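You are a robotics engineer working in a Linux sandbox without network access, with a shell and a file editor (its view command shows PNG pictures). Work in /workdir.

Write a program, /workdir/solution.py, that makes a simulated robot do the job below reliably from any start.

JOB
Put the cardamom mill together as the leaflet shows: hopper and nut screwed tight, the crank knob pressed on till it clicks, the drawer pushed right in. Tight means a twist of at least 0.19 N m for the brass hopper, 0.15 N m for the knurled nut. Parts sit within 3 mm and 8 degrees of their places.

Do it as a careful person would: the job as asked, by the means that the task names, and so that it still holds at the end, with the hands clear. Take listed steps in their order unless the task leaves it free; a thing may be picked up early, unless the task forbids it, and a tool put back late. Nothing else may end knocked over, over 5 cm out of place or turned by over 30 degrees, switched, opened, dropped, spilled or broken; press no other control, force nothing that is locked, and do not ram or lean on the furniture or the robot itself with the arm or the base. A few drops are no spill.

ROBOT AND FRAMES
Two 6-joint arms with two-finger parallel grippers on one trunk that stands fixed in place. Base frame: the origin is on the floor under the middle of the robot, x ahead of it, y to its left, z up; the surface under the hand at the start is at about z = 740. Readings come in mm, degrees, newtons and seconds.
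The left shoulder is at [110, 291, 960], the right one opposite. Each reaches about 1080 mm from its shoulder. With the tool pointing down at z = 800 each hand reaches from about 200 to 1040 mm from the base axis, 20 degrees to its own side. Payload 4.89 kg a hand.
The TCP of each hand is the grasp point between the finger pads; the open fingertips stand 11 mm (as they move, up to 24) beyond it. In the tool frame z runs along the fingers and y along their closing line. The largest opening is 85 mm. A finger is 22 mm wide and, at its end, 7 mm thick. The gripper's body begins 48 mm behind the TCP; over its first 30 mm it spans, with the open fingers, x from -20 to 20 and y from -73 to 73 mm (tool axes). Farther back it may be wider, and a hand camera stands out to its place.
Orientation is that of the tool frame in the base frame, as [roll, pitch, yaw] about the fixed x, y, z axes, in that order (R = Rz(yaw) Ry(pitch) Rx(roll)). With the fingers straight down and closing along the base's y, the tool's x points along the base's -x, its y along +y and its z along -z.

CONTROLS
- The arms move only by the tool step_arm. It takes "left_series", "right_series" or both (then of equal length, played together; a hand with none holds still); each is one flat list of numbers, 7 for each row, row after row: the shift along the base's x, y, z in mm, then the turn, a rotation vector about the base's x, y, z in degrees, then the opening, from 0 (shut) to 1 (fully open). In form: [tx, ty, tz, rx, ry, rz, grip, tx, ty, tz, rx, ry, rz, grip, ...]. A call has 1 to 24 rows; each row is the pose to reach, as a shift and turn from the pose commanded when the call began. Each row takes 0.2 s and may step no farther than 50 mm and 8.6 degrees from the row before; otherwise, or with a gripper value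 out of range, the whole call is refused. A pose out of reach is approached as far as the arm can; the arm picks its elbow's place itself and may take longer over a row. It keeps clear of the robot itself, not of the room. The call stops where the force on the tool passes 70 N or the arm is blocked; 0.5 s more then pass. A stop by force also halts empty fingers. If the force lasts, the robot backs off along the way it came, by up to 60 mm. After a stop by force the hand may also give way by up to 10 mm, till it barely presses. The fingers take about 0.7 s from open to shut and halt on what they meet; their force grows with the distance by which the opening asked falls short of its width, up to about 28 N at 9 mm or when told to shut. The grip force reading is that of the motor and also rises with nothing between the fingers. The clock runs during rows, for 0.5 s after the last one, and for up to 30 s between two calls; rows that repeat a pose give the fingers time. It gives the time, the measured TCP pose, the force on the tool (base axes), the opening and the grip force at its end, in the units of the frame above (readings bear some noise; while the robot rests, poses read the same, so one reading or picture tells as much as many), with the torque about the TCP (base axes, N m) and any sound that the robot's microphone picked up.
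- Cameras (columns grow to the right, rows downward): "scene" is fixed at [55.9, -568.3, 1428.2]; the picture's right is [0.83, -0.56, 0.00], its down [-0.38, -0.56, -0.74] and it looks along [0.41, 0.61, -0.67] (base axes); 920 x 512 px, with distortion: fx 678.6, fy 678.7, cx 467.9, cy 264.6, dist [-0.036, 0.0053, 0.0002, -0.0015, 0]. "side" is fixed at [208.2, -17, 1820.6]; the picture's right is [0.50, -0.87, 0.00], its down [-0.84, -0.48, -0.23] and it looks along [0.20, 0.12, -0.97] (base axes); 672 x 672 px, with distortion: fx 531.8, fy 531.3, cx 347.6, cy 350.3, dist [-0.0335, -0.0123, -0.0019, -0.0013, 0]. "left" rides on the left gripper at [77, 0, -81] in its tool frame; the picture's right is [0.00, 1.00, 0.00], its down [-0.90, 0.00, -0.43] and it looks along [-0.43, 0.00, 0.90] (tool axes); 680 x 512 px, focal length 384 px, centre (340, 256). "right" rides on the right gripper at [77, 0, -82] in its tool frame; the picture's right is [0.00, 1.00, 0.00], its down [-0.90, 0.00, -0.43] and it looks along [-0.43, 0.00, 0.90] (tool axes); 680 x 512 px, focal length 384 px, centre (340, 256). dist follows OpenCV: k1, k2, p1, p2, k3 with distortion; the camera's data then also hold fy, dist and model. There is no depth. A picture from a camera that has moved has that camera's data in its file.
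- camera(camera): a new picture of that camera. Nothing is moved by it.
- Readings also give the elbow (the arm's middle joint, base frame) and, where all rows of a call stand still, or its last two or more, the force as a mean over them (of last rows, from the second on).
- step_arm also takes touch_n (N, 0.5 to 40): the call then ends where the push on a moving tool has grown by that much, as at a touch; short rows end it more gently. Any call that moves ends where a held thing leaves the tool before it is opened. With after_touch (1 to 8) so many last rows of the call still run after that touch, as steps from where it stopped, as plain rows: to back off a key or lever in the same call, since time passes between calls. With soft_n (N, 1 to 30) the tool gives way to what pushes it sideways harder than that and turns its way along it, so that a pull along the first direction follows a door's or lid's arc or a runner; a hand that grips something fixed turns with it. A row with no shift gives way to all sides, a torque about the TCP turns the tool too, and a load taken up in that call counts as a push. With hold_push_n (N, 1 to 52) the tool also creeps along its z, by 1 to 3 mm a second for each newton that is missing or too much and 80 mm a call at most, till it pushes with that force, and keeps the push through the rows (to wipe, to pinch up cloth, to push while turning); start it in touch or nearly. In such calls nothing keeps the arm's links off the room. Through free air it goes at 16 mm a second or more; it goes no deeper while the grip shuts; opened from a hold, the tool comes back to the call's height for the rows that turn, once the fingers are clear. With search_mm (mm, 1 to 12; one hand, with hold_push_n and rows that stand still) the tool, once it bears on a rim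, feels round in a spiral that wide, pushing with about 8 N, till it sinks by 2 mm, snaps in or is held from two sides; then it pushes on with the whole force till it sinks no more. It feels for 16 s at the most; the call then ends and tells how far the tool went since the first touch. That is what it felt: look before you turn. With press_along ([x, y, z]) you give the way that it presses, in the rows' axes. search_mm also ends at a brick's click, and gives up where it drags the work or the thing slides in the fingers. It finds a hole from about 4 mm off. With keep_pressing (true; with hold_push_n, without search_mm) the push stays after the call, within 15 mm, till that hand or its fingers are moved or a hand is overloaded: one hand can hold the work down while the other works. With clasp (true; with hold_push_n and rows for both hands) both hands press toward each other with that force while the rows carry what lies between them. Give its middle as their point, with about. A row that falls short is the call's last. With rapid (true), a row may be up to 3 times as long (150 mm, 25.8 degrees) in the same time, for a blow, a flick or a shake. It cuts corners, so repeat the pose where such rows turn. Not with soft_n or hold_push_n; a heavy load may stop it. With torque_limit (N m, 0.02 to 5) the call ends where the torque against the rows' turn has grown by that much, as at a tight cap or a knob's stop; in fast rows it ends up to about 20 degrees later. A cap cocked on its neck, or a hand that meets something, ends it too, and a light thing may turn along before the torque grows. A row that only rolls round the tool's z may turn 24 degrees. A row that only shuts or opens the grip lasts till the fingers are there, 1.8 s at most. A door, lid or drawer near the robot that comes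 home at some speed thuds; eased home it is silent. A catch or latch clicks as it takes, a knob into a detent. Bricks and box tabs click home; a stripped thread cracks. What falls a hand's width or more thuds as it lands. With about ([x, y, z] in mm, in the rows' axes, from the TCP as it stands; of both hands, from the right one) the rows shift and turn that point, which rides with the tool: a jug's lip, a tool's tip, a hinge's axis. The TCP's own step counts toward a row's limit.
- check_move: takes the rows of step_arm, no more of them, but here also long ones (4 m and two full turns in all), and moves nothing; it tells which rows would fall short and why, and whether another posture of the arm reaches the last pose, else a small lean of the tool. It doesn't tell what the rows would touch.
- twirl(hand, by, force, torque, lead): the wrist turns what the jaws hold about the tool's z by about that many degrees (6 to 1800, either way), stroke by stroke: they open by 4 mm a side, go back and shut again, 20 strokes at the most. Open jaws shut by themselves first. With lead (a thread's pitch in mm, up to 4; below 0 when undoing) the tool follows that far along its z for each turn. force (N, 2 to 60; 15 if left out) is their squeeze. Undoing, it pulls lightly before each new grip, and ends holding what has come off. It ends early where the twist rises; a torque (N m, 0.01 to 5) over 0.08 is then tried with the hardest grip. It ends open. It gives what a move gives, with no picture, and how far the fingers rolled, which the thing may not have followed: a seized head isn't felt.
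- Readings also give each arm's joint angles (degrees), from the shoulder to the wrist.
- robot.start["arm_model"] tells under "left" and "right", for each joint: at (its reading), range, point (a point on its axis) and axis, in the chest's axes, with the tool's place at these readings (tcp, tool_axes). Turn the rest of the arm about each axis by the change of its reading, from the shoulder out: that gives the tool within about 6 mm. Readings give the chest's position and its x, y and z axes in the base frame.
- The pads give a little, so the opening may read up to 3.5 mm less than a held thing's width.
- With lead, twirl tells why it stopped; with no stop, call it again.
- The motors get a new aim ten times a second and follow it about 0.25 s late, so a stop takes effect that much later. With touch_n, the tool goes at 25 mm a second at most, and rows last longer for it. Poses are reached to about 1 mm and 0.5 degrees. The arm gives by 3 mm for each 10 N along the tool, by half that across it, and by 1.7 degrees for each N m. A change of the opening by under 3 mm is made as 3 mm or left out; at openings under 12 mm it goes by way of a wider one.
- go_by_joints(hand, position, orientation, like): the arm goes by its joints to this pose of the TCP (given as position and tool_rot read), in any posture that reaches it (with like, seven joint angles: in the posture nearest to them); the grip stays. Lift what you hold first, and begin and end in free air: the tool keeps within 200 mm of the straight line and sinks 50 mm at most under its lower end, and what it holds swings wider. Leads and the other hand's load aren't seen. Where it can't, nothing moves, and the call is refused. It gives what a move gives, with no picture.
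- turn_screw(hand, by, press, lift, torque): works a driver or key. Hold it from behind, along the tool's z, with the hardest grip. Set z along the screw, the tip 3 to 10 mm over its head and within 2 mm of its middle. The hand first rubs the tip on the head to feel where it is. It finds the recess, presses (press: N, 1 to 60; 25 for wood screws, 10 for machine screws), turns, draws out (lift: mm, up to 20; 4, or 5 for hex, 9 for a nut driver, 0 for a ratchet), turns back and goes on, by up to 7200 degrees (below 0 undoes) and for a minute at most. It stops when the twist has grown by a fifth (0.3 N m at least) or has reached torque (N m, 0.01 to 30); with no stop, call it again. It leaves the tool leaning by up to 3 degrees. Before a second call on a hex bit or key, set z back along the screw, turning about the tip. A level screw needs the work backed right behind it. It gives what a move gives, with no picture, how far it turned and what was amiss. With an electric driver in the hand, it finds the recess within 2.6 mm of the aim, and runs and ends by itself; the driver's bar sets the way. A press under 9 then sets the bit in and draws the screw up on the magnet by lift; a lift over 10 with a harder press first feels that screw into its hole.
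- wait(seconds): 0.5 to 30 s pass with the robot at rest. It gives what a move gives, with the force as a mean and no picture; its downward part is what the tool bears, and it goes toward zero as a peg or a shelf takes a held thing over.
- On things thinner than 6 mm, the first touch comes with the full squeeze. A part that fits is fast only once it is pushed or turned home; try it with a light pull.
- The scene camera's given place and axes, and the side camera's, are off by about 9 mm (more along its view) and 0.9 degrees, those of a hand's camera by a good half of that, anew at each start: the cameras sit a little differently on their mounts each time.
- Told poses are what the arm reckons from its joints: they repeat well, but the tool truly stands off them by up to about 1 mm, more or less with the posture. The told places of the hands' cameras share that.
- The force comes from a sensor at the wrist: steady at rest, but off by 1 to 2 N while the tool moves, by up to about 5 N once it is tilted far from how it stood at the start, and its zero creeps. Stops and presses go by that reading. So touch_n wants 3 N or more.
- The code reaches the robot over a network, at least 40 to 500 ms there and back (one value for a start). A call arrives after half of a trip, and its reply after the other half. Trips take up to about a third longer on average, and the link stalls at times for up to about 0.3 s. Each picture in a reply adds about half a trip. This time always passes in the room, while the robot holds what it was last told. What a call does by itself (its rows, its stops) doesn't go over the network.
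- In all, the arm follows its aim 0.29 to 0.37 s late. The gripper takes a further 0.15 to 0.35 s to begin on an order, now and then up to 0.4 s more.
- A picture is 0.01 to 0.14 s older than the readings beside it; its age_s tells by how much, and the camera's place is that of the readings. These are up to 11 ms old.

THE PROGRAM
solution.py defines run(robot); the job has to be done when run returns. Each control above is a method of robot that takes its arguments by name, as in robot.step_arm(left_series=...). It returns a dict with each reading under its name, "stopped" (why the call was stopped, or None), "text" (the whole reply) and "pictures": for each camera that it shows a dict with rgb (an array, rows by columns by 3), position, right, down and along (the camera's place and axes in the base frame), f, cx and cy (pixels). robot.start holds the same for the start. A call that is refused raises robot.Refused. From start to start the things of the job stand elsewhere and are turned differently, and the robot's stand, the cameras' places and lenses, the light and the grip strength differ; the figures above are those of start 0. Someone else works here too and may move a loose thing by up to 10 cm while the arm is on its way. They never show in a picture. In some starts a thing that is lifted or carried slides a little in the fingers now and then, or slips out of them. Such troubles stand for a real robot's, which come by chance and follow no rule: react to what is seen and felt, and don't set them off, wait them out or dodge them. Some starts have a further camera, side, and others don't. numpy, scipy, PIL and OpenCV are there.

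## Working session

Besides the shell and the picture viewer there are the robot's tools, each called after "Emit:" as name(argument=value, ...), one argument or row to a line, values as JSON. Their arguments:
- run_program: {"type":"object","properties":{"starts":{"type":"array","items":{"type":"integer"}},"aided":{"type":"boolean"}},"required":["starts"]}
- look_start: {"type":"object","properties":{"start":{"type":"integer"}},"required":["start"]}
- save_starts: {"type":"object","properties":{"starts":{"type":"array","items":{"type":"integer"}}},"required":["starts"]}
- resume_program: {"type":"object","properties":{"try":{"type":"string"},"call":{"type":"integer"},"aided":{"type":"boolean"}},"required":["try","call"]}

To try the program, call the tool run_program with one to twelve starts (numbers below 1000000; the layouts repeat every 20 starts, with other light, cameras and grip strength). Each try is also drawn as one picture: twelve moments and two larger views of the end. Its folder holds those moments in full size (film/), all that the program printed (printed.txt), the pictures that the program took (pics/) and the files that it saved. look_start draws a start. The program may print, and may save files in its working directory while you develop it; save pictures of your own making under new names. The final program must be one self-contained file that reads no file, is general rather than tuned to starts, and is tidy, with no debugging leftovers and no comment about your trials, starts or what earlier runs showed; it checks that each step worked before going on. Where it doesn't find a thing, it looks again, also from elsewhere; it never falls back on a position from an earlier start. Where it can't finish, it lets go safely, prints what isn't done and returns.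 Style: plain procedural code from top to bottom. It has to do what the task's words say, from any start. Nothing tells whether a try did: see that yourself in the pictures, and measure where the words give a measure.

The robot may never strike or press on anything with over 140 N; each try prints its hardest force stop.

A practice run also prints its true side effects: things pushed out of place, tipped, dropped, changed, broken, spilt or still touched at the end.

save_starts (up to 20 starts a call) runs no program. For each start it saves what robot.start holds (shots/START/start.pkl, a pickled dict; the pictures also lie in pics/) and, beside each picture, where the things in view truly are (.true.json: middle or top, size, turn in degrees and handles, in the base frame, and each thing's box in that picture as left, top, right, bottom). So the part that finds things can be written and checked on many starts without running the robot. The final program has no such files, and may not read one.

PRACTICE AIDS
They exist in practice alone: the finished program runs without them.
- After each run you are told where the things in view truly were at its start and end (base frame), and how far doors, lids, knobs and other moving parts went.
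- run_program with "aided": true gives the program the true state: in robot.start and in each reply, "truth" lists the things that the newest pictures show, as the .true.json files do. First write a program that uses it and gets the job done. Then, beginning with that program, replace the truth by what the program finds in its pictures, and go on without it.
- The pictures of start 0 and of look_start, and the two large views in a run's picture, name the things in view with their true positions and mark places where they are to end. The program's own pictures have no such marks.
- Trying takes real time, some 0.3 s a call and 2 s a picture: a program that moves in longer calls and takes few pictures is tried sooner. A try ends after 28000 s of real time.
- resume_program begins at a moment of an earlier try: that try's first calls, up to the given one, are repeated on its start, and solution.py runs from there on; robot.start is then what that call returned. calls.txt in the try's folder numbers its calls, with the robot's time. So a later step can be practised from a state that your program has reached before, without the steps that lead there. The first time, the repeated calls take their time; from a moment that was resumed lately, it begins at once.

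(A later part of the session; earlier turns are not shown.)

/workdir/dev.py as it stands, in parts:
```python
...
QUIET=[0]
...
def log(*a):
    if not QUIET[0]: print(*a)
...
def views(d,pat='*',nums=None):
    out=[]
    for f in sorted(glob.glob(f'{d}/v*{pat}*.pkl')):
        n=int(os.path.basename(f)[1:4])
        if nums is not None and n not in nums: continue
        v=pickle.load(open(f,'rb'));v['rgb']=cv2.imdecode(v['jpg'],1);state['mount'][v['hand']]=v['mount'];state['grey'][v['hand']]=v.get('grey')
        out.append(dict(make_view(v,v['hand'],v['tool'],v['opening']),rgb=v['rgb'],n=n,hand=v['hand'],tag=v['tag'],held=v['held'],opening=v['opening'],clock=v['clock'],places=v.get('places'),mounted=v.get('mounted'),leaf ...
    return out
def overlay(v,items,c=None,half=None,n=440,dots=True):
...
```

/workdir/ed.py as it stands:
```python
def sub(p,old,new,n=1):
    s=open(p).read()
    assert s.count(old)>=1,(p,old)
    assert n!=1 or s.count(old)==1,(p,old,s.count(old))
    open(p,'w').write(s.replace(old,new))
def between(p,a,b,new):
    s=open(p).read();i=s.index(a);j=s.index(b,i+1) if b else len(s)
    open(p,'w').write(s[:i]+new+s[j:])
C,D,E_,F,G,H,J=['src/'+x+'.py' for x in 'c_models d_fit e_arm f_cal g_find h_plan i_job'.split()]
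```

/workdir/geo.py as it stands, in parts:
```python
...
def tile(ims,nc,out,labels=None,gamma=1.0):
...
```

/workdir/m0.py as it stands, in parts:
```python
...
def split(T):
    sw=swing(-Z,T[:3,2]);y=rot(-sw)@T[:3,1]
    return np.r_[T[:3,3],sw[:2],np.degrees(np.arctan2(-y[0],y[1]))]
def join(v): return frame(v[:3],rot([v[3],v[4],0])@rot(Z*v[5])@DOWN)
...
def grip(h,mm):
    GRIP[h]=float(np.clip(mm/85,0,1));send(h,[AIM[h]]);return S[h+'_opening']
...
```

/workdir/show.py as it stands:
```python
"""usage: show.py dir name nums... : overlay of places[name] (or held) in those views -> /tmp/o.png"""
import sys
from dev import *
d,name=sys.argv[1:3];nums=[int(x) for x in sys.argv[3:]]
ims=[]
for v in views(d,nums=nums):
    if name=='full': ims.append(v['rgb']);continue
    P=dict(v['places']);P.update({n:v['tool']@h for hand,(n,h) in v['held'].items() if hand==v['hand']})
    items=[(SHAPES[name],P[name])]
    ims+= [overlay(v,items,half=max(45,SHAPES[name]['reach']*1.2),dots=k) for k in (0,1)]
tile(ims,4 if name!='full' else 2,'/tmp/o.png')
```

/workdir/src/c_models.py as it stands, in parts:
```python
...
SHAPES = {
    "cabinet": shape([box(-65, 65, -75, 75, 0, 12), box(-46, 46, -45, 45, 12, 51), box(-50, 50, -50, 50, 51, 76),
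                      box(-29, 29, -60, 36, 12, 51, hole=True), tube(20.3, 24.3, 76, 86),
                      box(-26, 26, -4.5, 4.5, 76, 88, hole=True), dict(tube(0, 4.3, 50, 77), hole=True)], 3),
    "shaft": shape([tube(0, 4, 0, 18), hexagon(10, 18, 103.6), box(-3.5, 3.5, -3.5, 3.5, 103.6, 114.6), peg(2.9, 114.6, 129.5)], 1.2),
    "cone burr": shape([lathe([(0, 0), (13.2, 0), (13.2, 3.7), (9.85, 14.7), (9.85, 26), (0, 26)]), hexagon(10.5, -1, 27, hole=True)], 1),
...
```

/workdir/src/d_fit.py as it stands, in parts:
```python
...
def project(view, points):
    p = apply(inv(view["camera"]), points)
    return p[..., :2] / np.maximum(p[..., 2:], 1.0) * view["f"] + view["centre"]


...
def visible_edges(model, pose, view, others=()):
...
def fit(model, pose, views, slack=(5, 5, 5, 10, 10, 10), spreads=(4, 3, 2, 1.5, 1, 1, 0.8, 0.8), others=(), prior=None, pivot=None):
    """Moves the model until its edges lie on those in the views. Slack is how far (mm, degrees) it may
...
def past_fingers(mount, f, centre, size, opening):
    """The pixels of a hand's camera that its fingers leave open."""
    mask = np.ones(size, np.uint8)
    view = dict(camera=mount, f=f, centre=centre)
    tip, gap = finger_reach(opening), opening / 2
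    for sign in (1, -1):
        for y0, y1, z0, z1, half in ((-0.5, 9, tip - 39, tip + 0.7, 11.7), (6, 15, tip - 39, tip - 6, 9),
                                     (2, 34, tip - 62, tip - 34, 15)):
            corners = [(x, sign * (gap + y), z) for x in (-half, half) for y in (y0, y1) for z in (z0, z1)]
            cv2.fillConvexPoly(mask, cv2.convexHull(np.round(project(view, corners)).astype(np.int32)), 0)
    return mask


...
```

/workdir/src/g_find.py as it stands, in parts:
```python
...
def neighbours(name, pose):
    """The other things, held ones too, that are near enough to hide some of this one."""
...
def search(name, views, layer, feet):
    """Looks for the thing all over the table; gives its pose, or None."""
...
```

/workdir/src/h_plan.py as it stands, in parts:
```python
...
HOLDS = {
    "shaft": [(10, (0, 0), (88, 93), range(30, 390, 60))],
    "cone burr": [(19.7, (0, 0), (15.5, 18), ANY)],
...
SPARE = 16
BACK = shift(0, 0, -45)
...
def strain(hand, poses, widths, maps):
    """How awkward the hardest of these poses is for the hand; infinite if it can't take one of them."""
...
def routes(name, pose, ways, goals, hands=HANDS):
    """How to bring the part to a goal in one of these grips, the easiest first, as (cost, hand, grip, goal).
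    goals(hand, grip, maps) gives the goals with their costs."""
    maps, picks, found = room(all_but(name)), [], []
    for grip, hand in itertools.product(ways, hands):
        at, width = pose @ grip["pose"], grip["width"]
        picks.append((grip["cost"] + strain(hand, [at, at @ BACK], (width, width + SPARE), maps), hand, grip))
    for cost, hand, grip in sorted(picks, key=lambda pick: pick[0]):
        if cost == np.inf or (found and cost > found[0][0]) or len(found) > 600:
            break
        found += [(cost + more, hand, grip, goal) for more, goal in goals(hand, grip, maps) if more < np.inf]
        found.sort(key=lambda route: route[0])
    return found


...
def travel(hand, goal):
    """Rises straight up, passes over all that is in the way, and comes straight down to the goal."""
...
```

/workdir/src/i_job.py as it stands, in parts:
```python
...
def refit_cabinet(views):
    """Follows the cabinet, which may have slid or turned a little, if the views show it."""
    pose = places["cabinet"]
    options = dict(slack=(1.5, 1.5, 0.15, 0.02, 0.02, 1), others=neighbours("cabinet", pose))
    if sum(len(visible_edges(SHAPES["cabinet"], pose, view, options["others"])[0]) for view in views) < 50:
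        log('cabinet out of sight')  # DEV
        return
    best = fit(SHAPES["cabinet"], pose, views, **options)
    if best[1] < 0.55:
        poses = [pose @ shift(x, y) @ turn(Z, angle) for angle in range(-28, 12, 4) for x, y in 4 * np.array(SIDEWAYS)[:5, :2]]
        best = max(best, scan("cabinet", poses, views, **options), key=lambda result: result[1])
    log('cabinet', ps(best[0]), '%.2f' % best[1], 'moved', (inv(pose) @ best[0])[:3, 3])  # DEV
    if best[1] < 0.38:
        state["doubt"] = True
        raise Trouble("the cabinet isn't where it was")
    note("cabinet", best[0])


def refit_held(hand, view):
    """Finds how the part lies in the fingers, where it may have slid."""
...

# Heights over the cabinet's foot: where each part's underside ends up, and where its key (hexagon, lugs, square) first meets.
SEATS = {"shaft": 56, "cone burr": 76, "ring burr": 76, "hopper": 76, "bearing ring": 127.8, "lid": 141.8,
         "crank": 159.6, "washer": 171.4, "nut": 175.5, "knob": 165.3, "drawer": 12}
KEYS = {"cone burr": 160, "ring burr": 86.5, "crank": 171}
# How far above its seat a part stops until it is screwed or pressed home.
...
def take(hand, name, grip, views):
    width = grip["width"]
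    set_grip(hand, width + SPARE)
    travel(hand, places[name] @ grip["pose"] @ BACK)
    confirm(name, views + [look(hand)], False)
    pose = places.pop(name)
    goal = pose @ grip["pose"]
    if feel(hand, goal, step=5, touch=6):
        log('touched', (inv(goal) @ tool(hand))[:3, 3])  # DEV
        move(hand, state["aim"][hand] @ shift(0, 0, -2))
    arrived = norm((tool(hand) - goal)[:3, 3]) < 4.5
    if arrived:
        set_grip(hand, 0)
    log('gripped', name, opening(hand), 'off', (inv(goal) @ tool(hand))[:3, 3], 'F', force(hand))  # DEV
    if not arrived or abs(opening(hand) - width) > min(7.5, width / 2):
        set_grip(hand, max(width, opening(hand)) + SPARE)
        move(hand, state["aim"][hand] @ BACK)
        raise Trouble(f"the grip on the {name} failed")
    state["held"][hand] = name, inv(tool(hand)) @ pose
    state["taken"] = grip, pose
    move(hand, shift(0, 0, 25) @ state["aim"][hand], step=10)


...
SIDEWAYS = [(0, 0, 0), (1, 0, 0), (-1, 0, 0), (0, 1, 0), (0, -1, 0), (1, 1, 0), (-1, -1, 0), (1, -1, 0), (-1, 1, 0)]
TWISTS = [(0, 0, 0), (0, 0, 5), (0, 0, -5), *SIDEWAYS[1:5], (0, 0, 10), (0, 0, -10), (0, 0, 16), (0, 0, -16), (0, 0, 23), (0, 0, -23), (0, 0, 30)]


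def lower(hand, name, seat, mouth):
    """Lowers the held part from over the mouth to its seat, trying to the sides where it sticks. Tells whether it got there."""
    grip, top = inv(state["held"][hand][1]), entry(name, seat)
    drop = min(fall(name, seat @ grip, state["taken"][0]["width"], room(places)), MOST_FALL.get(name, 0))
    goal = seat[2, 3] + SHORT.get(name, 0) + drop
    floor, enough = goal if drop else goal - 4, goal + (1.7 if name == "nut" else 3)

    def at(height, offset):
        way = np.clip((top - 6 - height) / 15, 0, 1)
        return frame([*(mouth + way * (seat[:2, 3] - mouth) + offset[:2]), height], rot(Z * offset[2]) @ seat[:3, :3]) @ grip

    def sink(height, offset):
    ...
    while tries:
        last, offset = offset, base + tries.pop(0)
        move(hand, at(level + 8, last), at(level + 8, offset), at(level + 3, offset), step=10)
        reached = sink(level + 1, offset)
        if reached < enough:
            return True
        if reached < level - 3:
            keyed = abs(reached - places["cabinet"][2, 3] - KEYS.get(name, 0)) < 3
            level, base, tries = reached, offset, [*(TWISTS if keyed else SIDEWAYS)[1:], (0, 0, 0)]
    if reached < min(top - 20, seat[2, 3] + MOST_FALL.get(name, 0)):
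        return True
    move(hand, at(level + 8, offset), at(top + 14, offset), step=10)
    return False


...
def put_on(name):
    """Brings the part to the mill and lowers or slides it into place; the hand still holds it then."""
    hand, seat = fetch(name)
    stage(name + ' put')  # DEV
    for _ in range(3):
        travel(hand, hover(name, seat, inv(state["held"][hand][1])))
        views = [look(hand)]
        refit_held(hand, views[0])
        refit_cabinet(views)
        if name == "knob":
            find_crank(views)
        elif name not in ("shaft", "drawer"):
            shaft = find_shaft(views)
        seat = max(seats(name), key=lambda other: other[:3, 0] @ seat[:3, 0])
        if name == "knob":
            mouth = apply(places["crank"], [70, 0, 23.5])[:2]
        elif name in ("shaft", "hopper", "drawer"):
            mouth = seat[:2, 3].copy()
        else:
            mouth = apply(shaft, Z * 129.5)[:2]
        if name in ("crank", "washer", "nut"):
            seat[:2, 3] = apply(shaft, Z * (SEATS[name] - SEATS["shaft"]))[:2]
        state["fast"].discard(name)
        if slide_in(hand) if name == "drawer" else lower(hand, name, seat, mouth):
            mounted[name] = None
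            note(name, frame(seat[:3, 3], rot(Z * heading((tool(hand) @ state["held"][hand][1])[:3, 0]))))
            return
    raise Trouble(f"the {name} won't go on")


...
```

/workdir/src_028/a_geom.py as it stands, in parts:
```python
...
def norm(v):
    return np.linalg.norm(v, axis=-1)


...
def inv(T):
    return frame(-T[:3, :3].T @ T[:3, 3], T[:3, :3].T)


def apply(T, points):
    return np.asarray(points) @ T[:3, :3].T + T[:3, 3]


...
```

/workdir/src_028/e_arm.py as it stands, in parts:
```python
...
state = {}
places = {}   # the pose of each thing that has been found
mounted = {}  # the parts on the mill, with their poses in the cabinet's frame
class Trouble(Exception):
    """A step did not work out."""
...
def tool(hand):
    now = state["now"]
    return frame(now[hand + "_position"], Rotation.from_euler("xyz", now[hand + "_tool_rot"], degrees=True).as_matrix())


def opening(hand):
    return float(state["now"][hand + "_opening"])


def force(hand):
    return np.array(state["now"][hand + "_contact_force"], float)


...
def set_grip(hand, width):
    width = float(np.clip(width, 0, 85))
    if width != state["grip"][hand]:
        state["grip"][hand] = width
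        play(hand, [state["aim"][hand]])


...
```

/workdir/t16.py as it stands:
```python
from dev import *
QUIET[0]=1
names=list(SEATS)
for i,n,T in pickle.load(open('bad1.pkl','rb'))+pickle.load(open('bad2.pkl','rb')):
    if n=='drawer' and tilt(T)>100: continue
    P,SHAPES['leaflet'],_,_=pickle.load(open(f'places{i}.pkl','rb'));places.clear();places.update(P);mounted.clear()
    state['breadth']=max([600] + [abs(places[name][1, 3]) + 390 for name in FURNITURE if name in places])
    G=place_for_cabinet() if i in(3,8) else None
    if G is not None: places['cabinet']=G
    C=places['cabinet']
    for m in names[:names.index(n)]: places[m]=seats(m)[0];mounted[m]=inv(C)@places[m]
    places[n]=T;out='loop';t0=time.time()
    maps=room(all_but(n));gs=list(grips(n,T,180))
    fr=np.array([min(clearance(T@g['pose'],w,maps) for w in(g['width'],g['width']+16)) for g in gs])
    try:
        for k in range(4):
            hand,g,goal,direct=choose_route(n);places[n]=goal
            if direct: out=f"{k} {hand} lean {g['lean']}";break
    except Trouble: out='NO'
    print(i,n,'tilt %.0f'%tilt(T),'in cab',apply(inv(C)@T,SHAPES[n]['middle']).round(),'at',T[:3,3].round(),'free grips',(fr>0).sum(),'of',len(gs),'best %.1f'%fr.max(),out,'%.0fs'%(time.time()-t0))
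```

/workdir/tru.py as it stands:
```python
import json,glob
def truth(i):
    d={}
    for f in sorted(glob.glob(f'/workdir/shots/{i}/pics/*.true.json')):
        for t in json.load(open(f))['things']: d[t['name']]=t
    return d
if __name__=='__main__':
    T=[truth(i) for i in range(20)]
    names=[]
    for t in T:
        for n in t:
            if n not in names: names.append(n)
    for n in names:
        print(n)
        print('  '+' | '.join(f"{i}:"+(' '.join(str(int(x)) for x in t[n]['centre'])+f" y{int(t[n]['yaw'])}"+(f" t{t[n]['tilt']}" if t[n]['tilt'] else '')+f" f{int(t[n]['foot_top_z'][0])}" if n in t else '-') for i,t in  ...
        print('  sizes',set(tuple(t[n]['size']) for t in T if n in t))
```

```bash
cd /workdir && python3 - <<'E'
from ed import *
sub(H,'[(10, (0, 0), (88, 93), range(30, 390, 60))],','[(10, (0, 0), heights, range(30, 390, 60)) for heights in ((88, 93), (75, 65), (50, 35, 20))],')
sub(H,'''        picks.append((grip["cost"] + strain(hand, [at, at @ BACK], (width, width + SPARE), maps), hand, grip))
''','''        for wide, more in ((width + SPARE, 0), (width + SPARE / 2, 2)):
            cost = grip["cost"] + more + strain(hand, [at, at @ BACK], (width, wide), maps)
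            if cost < np.inf:
                picks.append((cost, hand, dict(grip, wide=wide)))
                break
''')
sub(H,'if cost == np.inf or (found and cost > found[0][0])','if (found and cost > found[0][0])')
sub(J,'''    set_grip(hand, width + SPARE)
    travel(hand, places[name] @ grip["pose"] @ BACK)''','''    set_grip(hand, grip["wide"])
    travel(hand, places[name] @ grip["pose"] @ BACK)''')
sub(J,'set_grip(hand, max(width, opening(hand)) + SPARE)','set_grip(hand, max(grip["wide"], opening(hand) + SPARE / 2))')
E
export OMP_NUM_THREADS=1 OPENBLAS_NUM_THREADS=1; python3 t16.py | cut -c1-150
```

```text
9 shaft tilt 90 in cab [ 90. -60.   5.] at [ 644. -131.  745.] free grips 0 of 483 best -4.3 NO 1s
7 shaft tilt 90 in cab [109.  20.   5.] at [473. -89. 745.] free grips 0 of 483 best -0.5 NO 1s
7 washer tilt 0 in cab [81. 26.  2.] at [556. -75. 740.] free grips 0 of 1200 best -0.3 NO 1s
9 shaft tilt 90 in cab [102.  36.   5.] at [718. -34. 745.] free grips 0 of 483 best -1.8 NO 1s
15 shaft tilt 90 in cab [83. 39.  5.] at [428.  29. 745.] free grips 0 of 483 best -6.2 NO 1s
15 shaft tilt 90 in cab [ 79. 221.   5.] at [618. -53. 745.] free grips 0 of 483 best -4.3 NO 1s
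4 shaft tilt 90 in cab [-21. 160.   5.] at [554. -85. 745.] free grips 13 of 483 best 5.0 1 right lean 0 2s
18 shaft tilt 90 in cab [77. 26.  5.] at [ 546. -129.  745.] free grips 0 of 483 best -10.8 NO 1s
9 shaft tilt 90 in cab [ 99. -60.   5.] at [ 650. -122.  745.] free grips 0 of 483 best -4.3 0 right lean -80 0s
1 shaft tilt 90 in cab [-34.  92.   5.] at [445. -63. 745.] free grips 0 of 483 best -6.1 NO 1s
16 shaft tilt 90 in cab [153.  -8.   5.] at [ 641. -302.  745.] free grips 52 of 483 best 5.0 0 right lean -80 0s
3 shaft tilt 90 in cab [-67. -88.   5.] at [ 610. -100.  745.] free grips 4 of 483 best 1.2 0 right lean -80 0s
13 drawer tilt 0 in cab [113. -61.  18.] at [493.  78. 740.] free grips 68 of 200 best 18.0 NO 3s
3 washer tilt 0 in cab [-80. -40.   2.] at [627. -94. 740.] free grips 0 of 1200 best -0.3 NO 1s
2 shaft tilt 90 in cab [ -67. -174.   15.] at [ 534. -215.  755.] free grips 64 of 483 best 5.0 0 right lean -70 0s
19 shaft tilt 90 in cab [104. -50.   5.] at [899.  -5. 745.] free grips 8 of 483 best 3.1 NO 1s
10 nut tilt 0 in cab [  -7. -114.    7.] at [514. -81. 740.] free grips 0 of 1200 best -1.3 1 right lean 0 1s
2 shaft tilt 90 in cab [  55. -140.    5.] at [ 598. -169.  745.] free grips 50 of 483 best 5.0 0 right lean -80 0s
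7 shaft tilt 90 in cab [26. 87.  5.] at [667.   1. 745.] free grips 0 of 483 best -7.4 NO 1s
0 shaft tilt 90 in cab [106.  30.   5.] at [466.  21. 745.] free grips 6 of 483 best 1.2 0 left lean -80 0s
6 knob tilt 83 in cab [112. -32.  23.] at [ 594. -167.  761.] free grips 0 of 136 best -5.9 0 right lean 40 1s
15 shaft tilt 90 in cab [ 63. 103.   5.] at [609. -24. 745.] free grips 0 of 483 best -4.3 NO 1s
7 nut tilt 90 in cab [85.  2. 13.] at [528. -63. 753.] free grips 0 of 138 best -36.4 NO 0s
```

```bash
cd /workdir && grep -n "held ring\|peck ring\|shaft tip\|close ring\|gripped ring\|route ring" runs/029_start75/log.txt runs/029_start67/log.txt | cut -c6-230 | grep -v "\] 6 z"; grep "cabinet \[" runs/029_start75/log.txt | sed -n 4,12p | cut -c1-200
cat > t17.py <<'E'
import sys
from dev import *
QUIET[0]=1
ims=[]
for d,k in [('runs/029_start75',0),('runs/029_start75',1),('runs/029_start67',0)]:
    v=views(d,'ring_burr_put')[k];hand=v['hand'];places.clear();places.update(v['places']);mounted.clear();mounted.update(v['mounted'])
    state['held']=dict(v['held']);state['mount'][hand]=v['mount']
    state['now']={hand+'_position':v['tool'][:3,3],hand+'_tool_rot':Rotation.from_matrix(v['tool'][:3,:3]).as_euler('xyz',degrees=True)}
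    refit_held(hand,v);refit_cabinet([v])
    ring=(SHAPES['ring burr'],v['tool']@state['held'][hand][1]);cab=(SHAPES['cabinet'],places['cabinet'])
    ims+=[overlay(v,[ring],n=480),overlay(v,[cab,ring],c=apply(places['cabinet'],Z*80),half=60,n=480)]
tile(ims[0::2]+ims[1::2],3,'/tmp/o.png')
E
python3 t17.py
```

```text
029_start75/log.txt:37:[120 v20 c35] shaft tip [ -0.36  -0.11 185.68] 89.0 0.63
029_start75/log.txt:48:[152 v24 c44] shaft tip [ -0.11  -0.1  185.61] 88.1 0.67
029_start75/log.txt:54:[189 v28 c54] close ring burr [548.34 339.17 749.33] yaw -107.0 tilt [-0.03  0.77] 0.68 unlike 0.2
029_start75/log.txt:55:[189 v28 c54] route ring burr left True pick [548.84 329.85 784.18  29.19   1.55 -77.02] place [507.22  92.98 849.65 -28.37   9.76  78.5 ] 0.25
029_start75/log.txt:56:[201 v29 c57] close ring burr [548.33 339.21 749.48] yaw -107.1 tilt [-0.13  0.9 ] 0.79 unlike 0.2
029_start75/log.txt:57:[207 v29 c59] gripped ring burr 38.4 off [-0.21 -0.06 -0.17] F [ 1.8  2.  -1.3]
029_start75/log.txt:59:[216 v30 c62] held ring burr | [0.49 0.08 0.23] [ 0.17  0.17 -0.58] 0.68 | [0.4  0.08 0.34] [ 0.16  0.14 -0.58] 0.68
029_start75/log.txt:62:[216 v30 c62] shaft tip [ -2.08  -2.55 185.45] 100.5 0.58
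029_start75/log.txt:63:[231 v30 c65] peck ring burr [0. 0. 0.] 3 z 86.5 goal 76.4 F [-1.1 -1.1  0.4]
029_start75/log.txt:65:[236 v30 c68] peck ring burr [0. 0. 5.] 3 z 87.6 goal 76.4 F [-1.3 -1.6 -0.2]
029_start75/log.txt:67:[241 v30 c71] peck ring burr [ 0.  0. -5.] 3 z 86.4 goal 76.4 F [-1.2 -1.   0.5]
029_start75/log.txt:69:[246 v30 c74] peck ring burr [1. 0. 0.] 3 z 86.2 goal 76.4 F [-0.8 -1.   1.1]
029_start75/log.txt:71:[251 v30 c77] peck ring burr [-1.  0.  0.] 3 z 86.3 goal 76.4 F [-1.1 -1.3  0.6]
029_start75/log.txt:73:[256 v30 c80] peck ring burr [0. 1. 0.] 3 z 85.1 goal 76.4 F [-2.  -1.1  0.8]
029_start75/log.txt:75:[260 v30 c83] peck ring burr [ 0. -1.  0.] 3 z 86.7 goal 76.4 F [-1.8 -1.  -0.1]
029_start75/log.txt:77:[266 v30 c86] peck ring burr [ 0.  0. 10.] 3 z 86.2 goal 76.4 F [-1.2 -1.6  0.9]
029_start75/log.txt:79:[271 v30 c89] peck ring burr [  0.   0. -10.] 3 z 88.9 goal 76.4 F [-1.4 -1.   0. ]
029_start75/log.txt:81:[276 v30 c92] peck ring burr [ 0.  0. 16.] 3 z 88.3 goal 76.4 F [-1.5 -1.5  0.3]
029_start75/log.txt:83:[282 v30 c95] peck ring burr [  0.   0. -16.] 3 z 88.3 goal 76.4 F [-1.2 -0.6 -0.2]
029_start75/log.txt:85:[288 v30 c98] peck ring burr [ 0.  0. 23.] 3 z 88.4 goal 76.4 F [-1.7 -1.2  0.8]
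029_start75/log.txt:87:[293 v30 c101] peck ring burr [  0.   0. -23.] 3 z 88.4 goal 76.4 F [-2.3 -0.5  0.7]
029_start75/log.txt:89:[300 v30 c104] peck ring burr [ 0.  0. 30.] 3 z 88.2 goal 76.4 F [-1.3 -2.1  0.7]
029_start75/log.txt:91:[305 v30 c107] peck ring burr [0. 0. 0.] 3 z 88.1 goal 76.4 F [-1.5 -1.8  0.5]
029_start75/log.txt:98:[328 v34 c115] close ring burr [503.82  84.61 825.08] yaw 55.0 tilt [ 2.54 -1.94] 0.68 unlike 0.8
029_start75/log.txt:99:[328 v34 c115] route ring burr left True pick [507.89  92.89 859.96 -27.13  10.03  83.79] place [505.83  92.62 849.64 -28.38   9.74  78.62] 0.25
029_start75/log.txt:100:[336 v35 c117] close ring burr [503.69  84.49 825.3 ] yaw 55.0 tilt [ 2.72 -2.15] 0.67 unlike 0.8
029_start75/log.txt:101:[342 v35 c119] gripped ring burr 38.0 off [ 0.31 -0.29  0.03] F [-1.8 -1.2  0.4]
029_start75/log.txt:103:[346 v36 c121] held ring burr | [0.64 0.06 0.1 ] [ 0.13 -0.23 -2.13] 0.73 | [0.59 0.07 0.15] [ 0.1  -0.25 -2.16] 0.73
029_start75/log.txt:106:[346 v36 c121] shaft tip [ -1.82  -1.76 185.46] 100.0 0.63
029_start75/log.txt:107:[362 v36 c124] peck ring burr [0. 0. 0.] 3 z 77.5 goal 77.0 F [-2.  -1.1  1. ]
029_start75/log.txt:141:[485 v57 c162] shaft tip [ -1.94  -1.81 185.46] 100.0 0.59
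029_start75/log.txt:158:[590 v63 c179] shaft tip [ -1.2   -0.45 185.5 ] 92.5 0.58
029_start75/log.txt:172:[636 v69 c194] shaft tip [ -0.54  -0.65 185.5 ] 92.5 0.54
029_start75/log.txt:186:[681 v75 c209] shaft tip [ -0.44  -0.38 185.57] 90.7 0.51
029_start75/log.txt:201:[720 v81 c223] shaft tip [ -2.32  -0.91 185.48] 91.1 0.48
029_start75/log.txt:214:[759 v87 c237] shaft tip [ -2.11  -1.92 185.48] 90.3 0.46
029_start67/log.txt:37:[130 v20 c37] shaft tip [  0.18   0.5  185.63] 88.6 0.69
029_start67/log.txt:48:[158 v24 c45] shaft tip [  0.     0.37 185.57] 90.4 0.69
029_start67/log.txt:54:[192 v28 c55] close ring burr [670.73 279.85 739.56] yaw -136.0 tilt [0.33 0.53] 0.74 unlike 0.9
029_start67/log.txt:55:[192 v28 c55] route ring burr left True pick [675.22 288.97 774.17 -27.5   13.47  50.05] place [571.24  17.71 850.1  -29.76   3.8   99.16] 0.25
029_start67/log.txt:56:[198 v29 c57] close ring burr [670.85 279.91 739.68] yaw -135.9 tilt [0.16 0.49] 0.80 unlike 0.9
029_start67/log.txt:57:[204 v29 c59] gripped ring burr 38.4 off [-0.3  -0.02  0.31] F [-1.2 -1.   0.2]
029_start67/log.txt:59:[209 v30 c61] held ring burr | [-0.31  0.09 -0.07] [-0.07 -1.09 -0.32] 0.76 | [-0.38  0.1  -0.01] [-0.09 -1.15 -0.33] 0.76
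029_start67/log.txt:62:[209 v30 c61] shaft tip [ -0.28   0.86 185.48] 90.1 0.60
029_start67/log.txt:63:[224 v30 c64] peck ring burr [0. 0. 0.] 3 z 85.8 goal 77.0 F [-1.2 -1.  -0.5]
029_start67/log.txt:66:[231 v30 c69] peck ring burr [0. 0. 5.] 3 z 88.1 goal 77.0 F [-1.  -4.8  1. ]
029_start67/log.txt:68:[236 v30 c72] peck ring burr [ 0.  0. -5.] 3 z 86.7 goal 77.0 F [-1.  -1.2  0.1]
029_start67/log.txt:70:[241 v30 c75] peck ring burr [1. 0. 0.] 3 z 85.9 goal 77.0 F [-1.8 -1.4  0.1]
029_start67/log.txt:72:[245 v30 c78] peck ring burr [-1.  0.  0.] 3 z 86.1 goal 77.0 F [-0.9 -1.9 -0.1]
029_start67/log.txt:74:[250 v30 c81] peck ring burr [0. 1. 0.] 3 z 85.8 goal 77.0 F [-1.2 -1.7 -0.4]
029_start67/log.txt:88:[284 v36 c94] shaft tip [ -0.38   0.41 185.49] 90.8 0.58
029_start67/log.txt:105:[392 v42 c112] shaft tip [ -0.39   0.58 185.52] 78.2 0.62
029_start67/log.txt:119:[437 v48 c127] shaft tip [ -0.39   0.16 185.54] 77.4 0.61
029_start67/log.txt:133:[484 v54 c142] shaft tip [  0.02   0.34 185.55] 78.3 0.57
029_start67/log.txt:148:[523 v60 c156] shaft tip [ -1.53   0.1  185.51] 78.9 0.60
029_start67/log.txt:161:[560 v66 c170] shaft tip [ -2.14  -0.71 185.49] 78.3 0.50
[70 v14 c21] flips cabinet [0.84 0.87]
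[70 v14 c21] cabinet [502.98  83.61 738.94] yaw -128.8 tilt [ 0. -0.]
[104 v18 c29] cabinet [502.62  83.95 738.87] yaw -128.9 tilt [ 0. -0.] 0.78 moved [-0.03 -0.49 -0.07]
[120 v20 c35] cabinet [502.85  83.58 738.7 ] yaw -128.8 tilt [ 0. -0.] 0.74 moved [ 0.14  0.4  -0.17]
[152 v24 c44] cabinet [503.93  84.02 738.75] yaw -129.0 tilt [ 0. -0.] 0.79 moved [-1.02  0.57  0.05]
[174 v26 c51] cabinet [504.03  83.72 738.93] yaw -129.0 tilt [ 0. -0.] 0.67 moved [0.17 0.27 0.18]
[216 v30 c62] cabinet [502.8   83.36 738.87] yaw -128.8 tilt [ 0.   -0.01] 0.77 moved [ 1.06 -0.73 -0.05]
[315 v32 c112] cabinet [502.63  83.36 738.92] yaw -128.9 tilt [ 0.01 -0.  ] 0.80 moved [ 0.11 -0.13  0.04]
[346 v36 c121] cabinet [502.61  83.44 738.88] yaw -128.9 tilt [ 0.01 -0.  ] 0.73 moved [-0.04 -0.07 -0.04]Traceback (most recent call last):
  File "/workdir/t17.py", line 7, in <module>
    state['held']=dict(v['held']);state['mount'][hand]=v['mount']
                                                       ~^^^^^^^^^
KeyError: 'mount'
```

View /tmp/o.png

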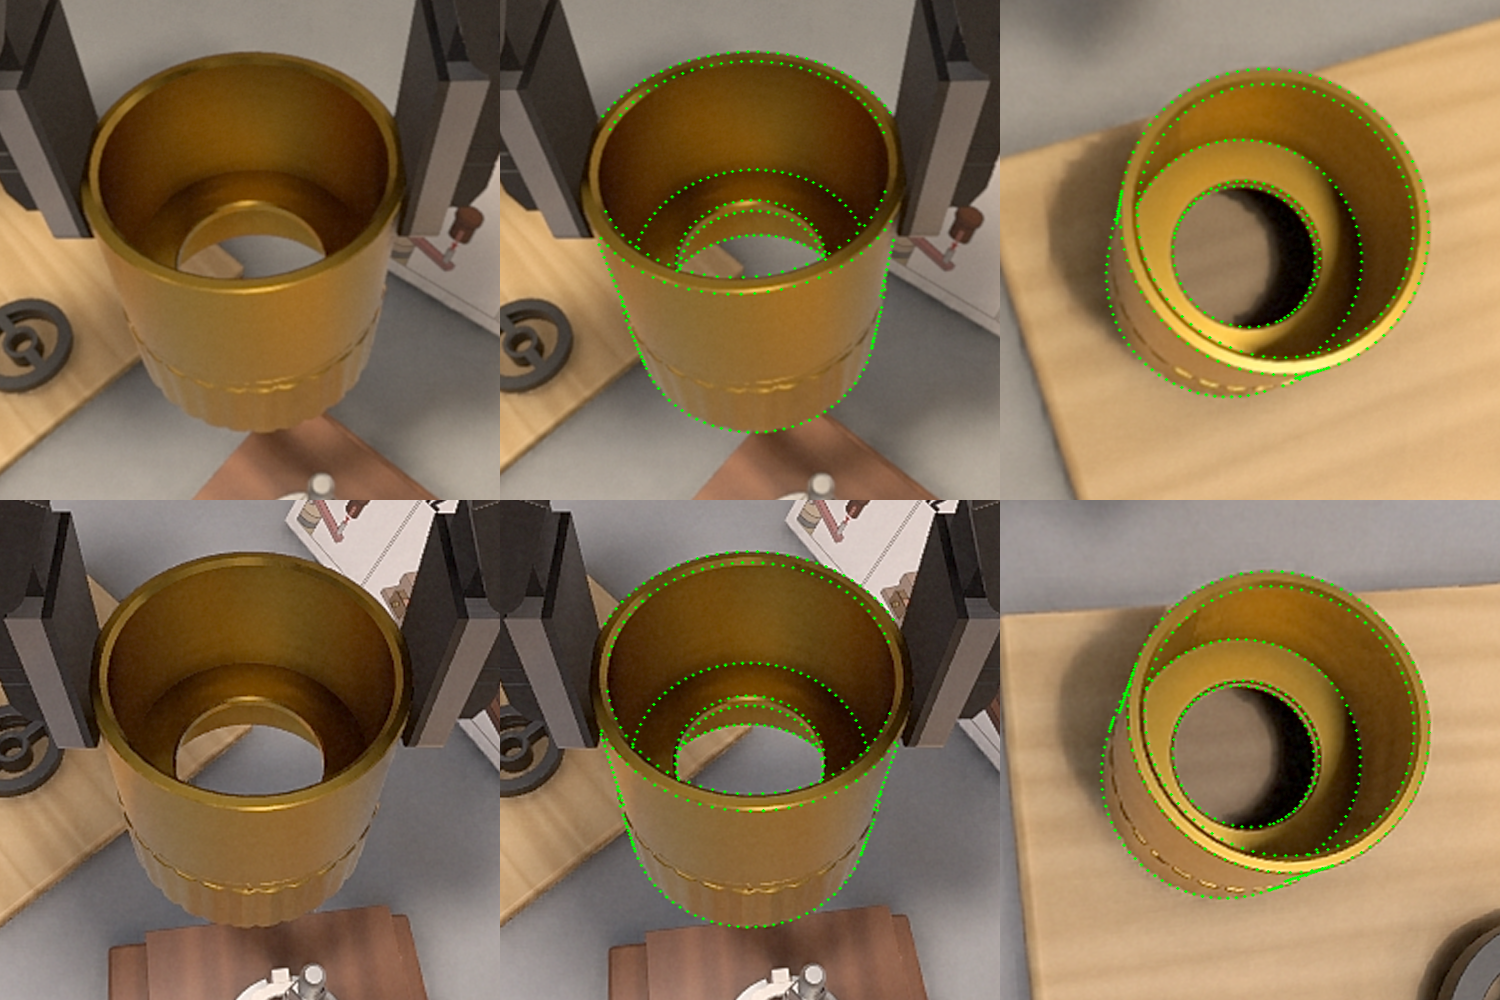

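```bash
cd /workdir && python3 - <<'E'
from ed import *
sub(J,'KEYS = {"cone burr": 160, "ring burr": 86.5, "crank": 171}','KEYS = {"cone burr": 160, "crank": 171}')
sub(J,'(hexagon, lugs, square)','(hexagon or square)')
between(J,'TWISTS = ','\n\n\ndef lower','TWISTS = [(0, 0, angle) for angle in (6, -6, 12, -12, 19, -19, 26)] + SIDEWAYS[1:5]')
sub(J,'[*(TWISTS if keyed else SIDEWAYS)[1:], (0, 0, 0)]','[*(TWISTS if keyed else SIDEWAYS[1:]), (0, 0, 0)]')
sub(J,"""'F', force(hand))  # DEV
            if height < enough""","""'F', force(hand), 'lat', (tool(hand) - at(height, offset))[:2, 3])  # DEV
            if height < enough""")
import glob,re,collections
S=collections.defaultdict(list)
for f in sorted(glob.glob('runs/02[89]*/log.txt')):
    st=''
    for l in open(f):
        if '] == ' in l: st=l.split('== ')[1].split(' cpu')[0]
        m=re.search(r'\] cabinet \[.* (\d\.\d\d) moved',l)
        if m: S[st].append((float(m[1]),f[14:16]))
        if 'out of sight' in l: S[st].append((9,f[14:16]))
for k,v in S.items(): print(k,len(v),'oos',sum(a==9 for a,_ in v),' '.join(f'{a:.2f}({b})' for a,b in sorted(v)[:5]))
E
grep -n "cabinet \[" runs/029_start71/log.txt | tail -6 | cut -c1-160; python3 show.py runs/029_start71 cabinet 82 100;
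```

```text
cabinet 19 oos 0 0.57(71) 0.61(43) 0.62(43) 0.62(44) 0.62(75)
shaft put 15 oos 0 0.63(43) 0.70(71) 0.71(66) 0.73(59) 0.74(67)
shaft inspect 15 oos 0 0.63(59) 0.68(43) 0.71(44) 0.71(66) 0.73(71)
cone burr put 14 oos 0 0.65(43) 0.67(71) 0.68(48) 0.73(59) 0.73(66)
cone burr inspect 14 oos 0 0.60(59) 0.63(43) 0.63(61) 0.67(75) 0.69(48)
ring burr put 17 oos 0 0.73(75) 0.73(77) 0.74(69) 0.77(75) 0.79(43)
ring burr inspect 17 oos 0 0.55(71) 0.55(77) 0.61(44) 0.63(53) 0.65(66)
hopper put 14 oos 0 0.68(71) 0.75(58) 0.76(44) 0.76(75) 0.77(53)
hopper inspect 14 oos 0 0.56(71) 0.63(77) 0.68(58) 0.69(43) 0.69(44)
bearing ring put 14 oos 0 0.72(75) 0.73(58) 0.74(71) 0.74(77) 0.75(44)
bearing ring inspect 14 oos 0 0.64(75) 0.71(44) 0.73(48) 0.73(53) 0.74(71)
lid put 14 oos 0 0.73(71) 0.76(53) 0.77(44) 0.77(77) 0.78(59)
lid inspect 14 oos 0 0.68(53) 0.69(77) 0.71(58) 0.71(71) 0.74(69)
crank put 15 oos 0 0.65(59) 0.66(61) 0.68(43) 0.68(71) 0.68(75)
crank inspect 15 oos 0 0.63(43) 0.63(75) 0.68(61) 0.69(43) 0.70(66)
washer put 14 oos 0 0.63(71) 0.69(43) 0.72(61) 0.73(66) 0.74(59)
washer inspect 14 oos 0 0.60(61) 0.63(44) 0.64(71) 0.65(43) 0.65(75)
nut put 14 oos 0 0.60(61) 0.65(43) 0.65(71) 0.68(48) 0.69(75)
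nut inspect 15 oos 0 0.66(70) 0.69(71) 0.70(59) 0.72(48) 0.72(53)
knob put 14 oos 6 0.41(77) 0.56(66) 0.59(71) 0.61(44) 0.61(58)
knob inspect 15 oos 0 0.67(66) 0.69(77) 0.71(44) 0.71(53) 0.71(58)
crank turn 42 oos 0 0.66(66) 0.66(67) 0.66(71) 0.68(59) 0.69(58)
drawer put 15 oos 10 0.37(71) 0.62(77) 0.64(59) 0.65(66) 0.70(61)
drawer inspect 14 oos 0 0.55(58) 0.57(71) 0.59(66) 0.60(43) 0.63(59)
nut tighten 1 oos 0 0.72(48)
184:[847 v73 c199] cabinet [475.84 -40.75 738.89] yaw -43.7 tilt [-0.  0.] 0.59 moved [ 0.42 -0.28 -0.03]
192:[879 v75 c214] cabinet [476.32 -40.94 738.89] yaw -43.9 tilt [-0. -0.] 0.71 moved [ 0.47  0.19 -0.  ]
198:[886 v76 c216] cabinet [476.01 -40.89 738.87] yaw -44.0 tilt [-0.  0.] 0.77 moved [-0.25 -0.18 -0.02]
200:[906 v78 c224] cabinet [475.84 -40.68 738.81] yaw -44.0 tilt [0. 0.] 0.66 moved [-0.27  0.03 -0.06]
212:[937 v82 c233] cabinet [477.68 -39.02 738.78] yaw -43.3 tilt [ 0. -0.] 0.37 moved [ 0.17  2.47 -0.02]
233:[1091 v100 c279] cabinet [476.82 -39.77 738.81] yaw -44.0 tilt [-0. -0.] 0.57 moved [0.07 1.33 0.01]
```

View /tmp/o.png

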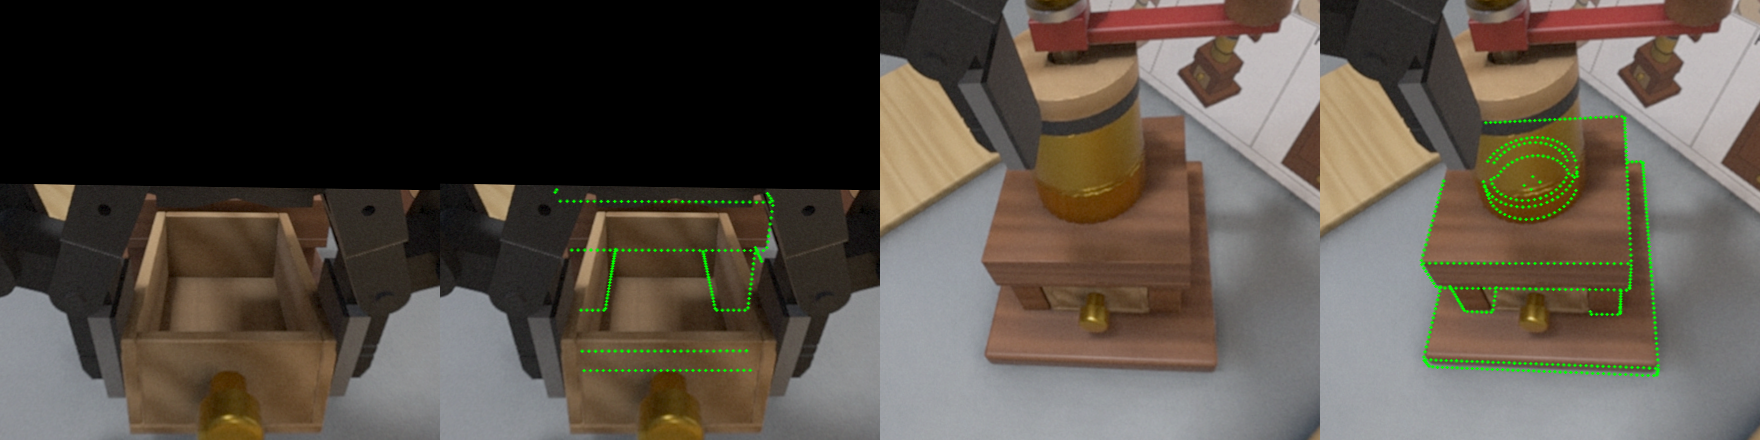

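```bash
cd /workdir && cat > t18.py <<'E'
from dev import *
ims=[]
for d,n in [('runs/029_start71',82),('runs/029_start77',73),('runs/029_start77',20),('runs/029_start77',67)]:
    v=views(d,nums=[n])[0];im=(255*(v['rgb']/255.)**0.6).astype(np.uint8)
    cs,_=cv2.findContours(1-v['open'],cv2.RETR_LIST,cv2.CHAIN_APPROX_NONE);cv2.drawContours(im,cs,-1,(0,255,0),1)
    for z in(-48,-40):
        p=project(dict(v,camera=inv(v['tool'])@v['camera']),np.array([(20,-40,z),(20,40,z),(-20,40,z),(-20,-40,z)],float)).astype(np.int32);cv2.polylines(im,[p],True,(255,0,255),1)
    ims.append(im);print(v['tag'],v['opening'])
tile(ims,2,'/tmp/o.png')
E
python3 t18.py
```

```text
drawer_put 56.0
knob_put 26.6
shaft_inspect 84.7
nut_tighten 45.1
```

View /tmp/o.png

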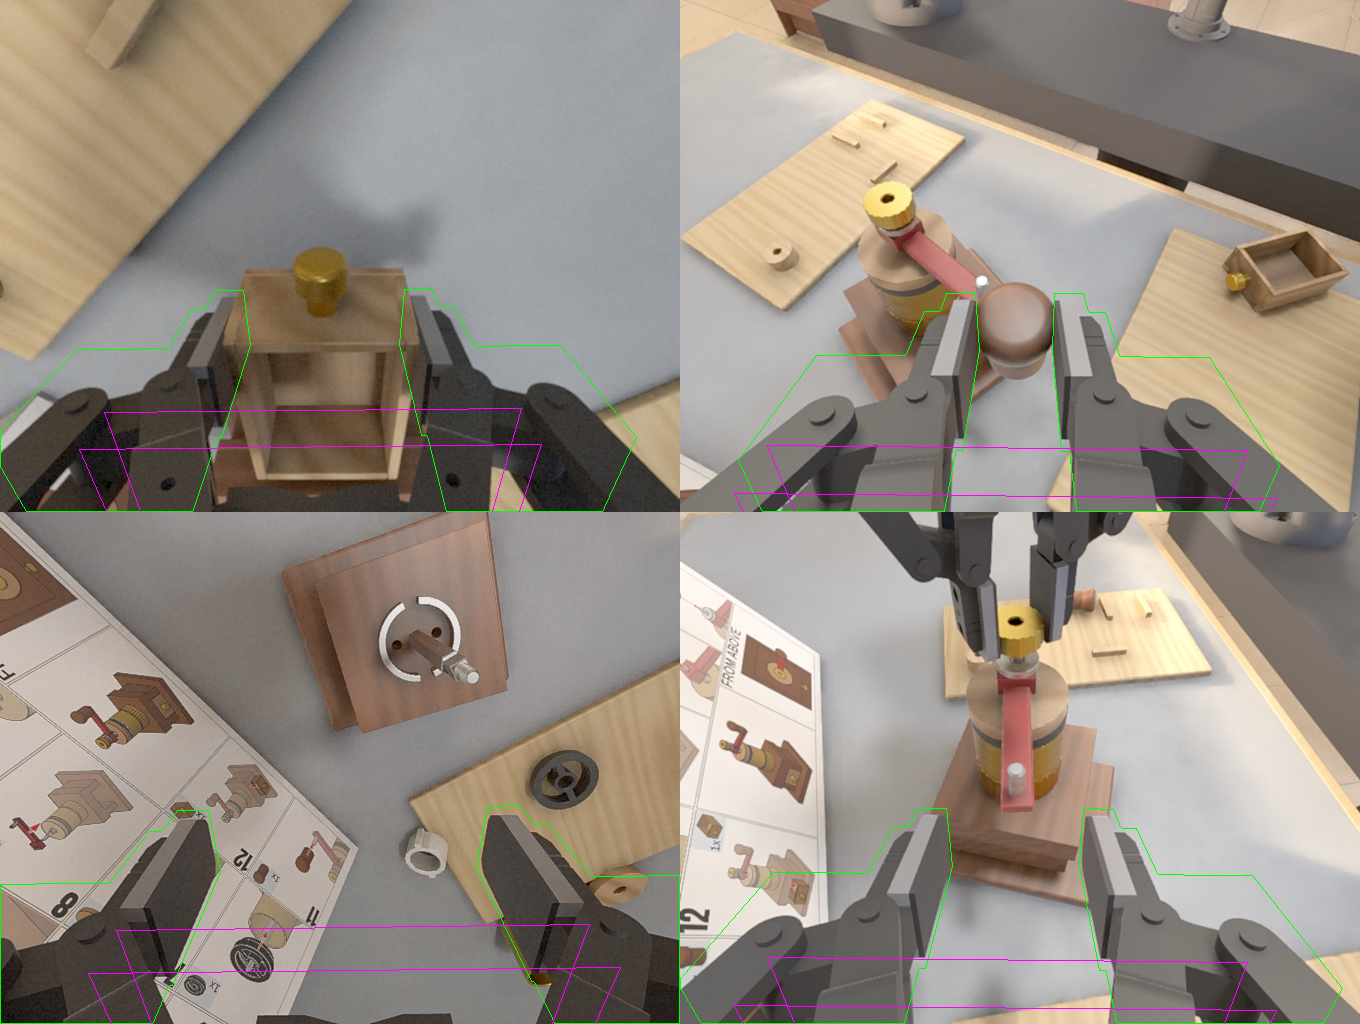

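```bash
cd /workdir && python3 - <<'E'
from ed import *
sub(D,'(2, 34, tip - 62, tip - 34, 15)):','(2, 34, tip - 62, tip - 34, 15), (-gap, 0, -75, -55, 20)):')
sub(D,'that its fingers leave open','that the gripper leaves open')
sub(J,'''    raise Trouble(f"the {name} won't go on")''','''    state["doubt"] = True
    raise Trouble(f"the {name} won't go on")''')
E
cat > t19.py <<'E'
from dev import *
QUIET[0]=1
for tag in ('knob_put','drawer_put','nut_put','washer_put','lid_put','hopper_put'):
  out=[]
  for d in sorted(glob.glob('runs/02[89]*')):
    for v in views(d,tag)[:1]:
        hand=v['hand'];places.clear();places.update(v['places']);mounted.clear();mounted.update(v['mounted']);state['held']=dict(v['held'])
        state['now']={hand+'_position':v['tool'][:3,3],hand+'_tool_rot':Rotation.from_matrix(v['tool'][:3,:3]).as_euler('xyz',degrees=True)}
        P=places['cabinet'];o=neighbours('cabinet',P);n=len(visible_edges(SHAPES['cabinet'],P,v,o)[0])
        q,s=fit(SHAPES['cabinet'],P,[v],slack=(1.5,1.5,0.15,0.02,0.02,1),others=o)
        out.append((n,round(s,2),round(float(norm((q-P)[:3,3])),1)))
  print(tag,sorted(out))
E
export OMP_NUM_THREADS=1; python3 t19.py
```

```text
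knob_put [(0, 0.0, 0.0), (0, 0.0, 0.0), (0, 0.0, 0.0), (0, 0.0, 0.0), (0, 0.0, 0.0), (14, 0.82, 0.4), (51, 0.84, 0.3), (82, 0.71, 0.5), (246, 0.4, 1.6), (359, 0.61, 0.7), (364, 0.56, 0.3), (371, 0.61, 0.4), (410, 0.69, 0.3), (429, 0.59, 0.5)]
drawer_put [(16, 0.51, 1.2), (18, 0.48, 0.8), (19, 0.48, 0.6), (24, 0.58, 0.8), (27, 0.71, 0.7), (28, 0.48, 1.1), (28, 0.54, 0.1), (29, 0.63, 0.5), (36, 0.53, 1.1), (36, 0.58, 1.1), (51, 0.66, 1.2), (62, 0.64, 1.5), (79, 0.62, 1.4), (157, 0.71, 0.6)]
nut_put [(222, 0.68, 0.4), (228, 0.65, 0.4), (246, 0.69, 0.2), (251, 0.6, 0.3), (260, 0.76, 0.4), (264, 0.65, 0.4), (266, 0.72, 0.6), (285, 0.73, 0.5), (288, 0.78, 0.3), (288, 0.8, 0.4), (294, 0.74, 0.6), (297, 0.72, 0.2), (346, 0.74, 0.3), (350, 0.82, 0.1)]
washer_put [(220, 0.75, 0.5), (221, 0.69, 0.6), (221, 0.75, 0.0), (229, 0.72, 0.2), (236, 0.8, 0.4), (240, 0.79, 0.2), (251, 0.73, 0.1), (259, 0.63, 0.4), (265, 0.79, 0.4), (267, 0.78, 0.1), (280, 0.74, 0.4), (326, 0.76, 0.2), (332, 0.75, 0.3), (347, 0.75, 0.8)]
lid_put [(234, 0.8, 0.2), (236, 0.73, 0.6), (245, 0.79, 0.3), (247, 0.77, 0.2), (250, 0.77, 0.2), (252, 0.76, 0.2), (252, 0.81, 0.4), (257, 0.81, 0.2), (258, 0.8, 0.5), (259, 0.82, 0.9), (262, 0.82, 0.1), (263, 0.83, 0.7), (268, 0.83, 0.6), (271, 0.82, 0.3)]
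hopper_put [(314, 0.82, 0.2), (319, 0.78, 0.6), (322, 0.77, 0.7), (324, 0.76, 0.3), (326, 0.81, 0.1), (327, 0.76, 0.7), (327, 0.79, 1.2), (329, 0.79, 0.2), (334, 0.69, 0.5), (338, 0.77, 0.6), (341, 0.82, 0.2), (343, 0.76, 0.2), (356, 0.79, 0.5), (368, 0.8, 0.2)]
```

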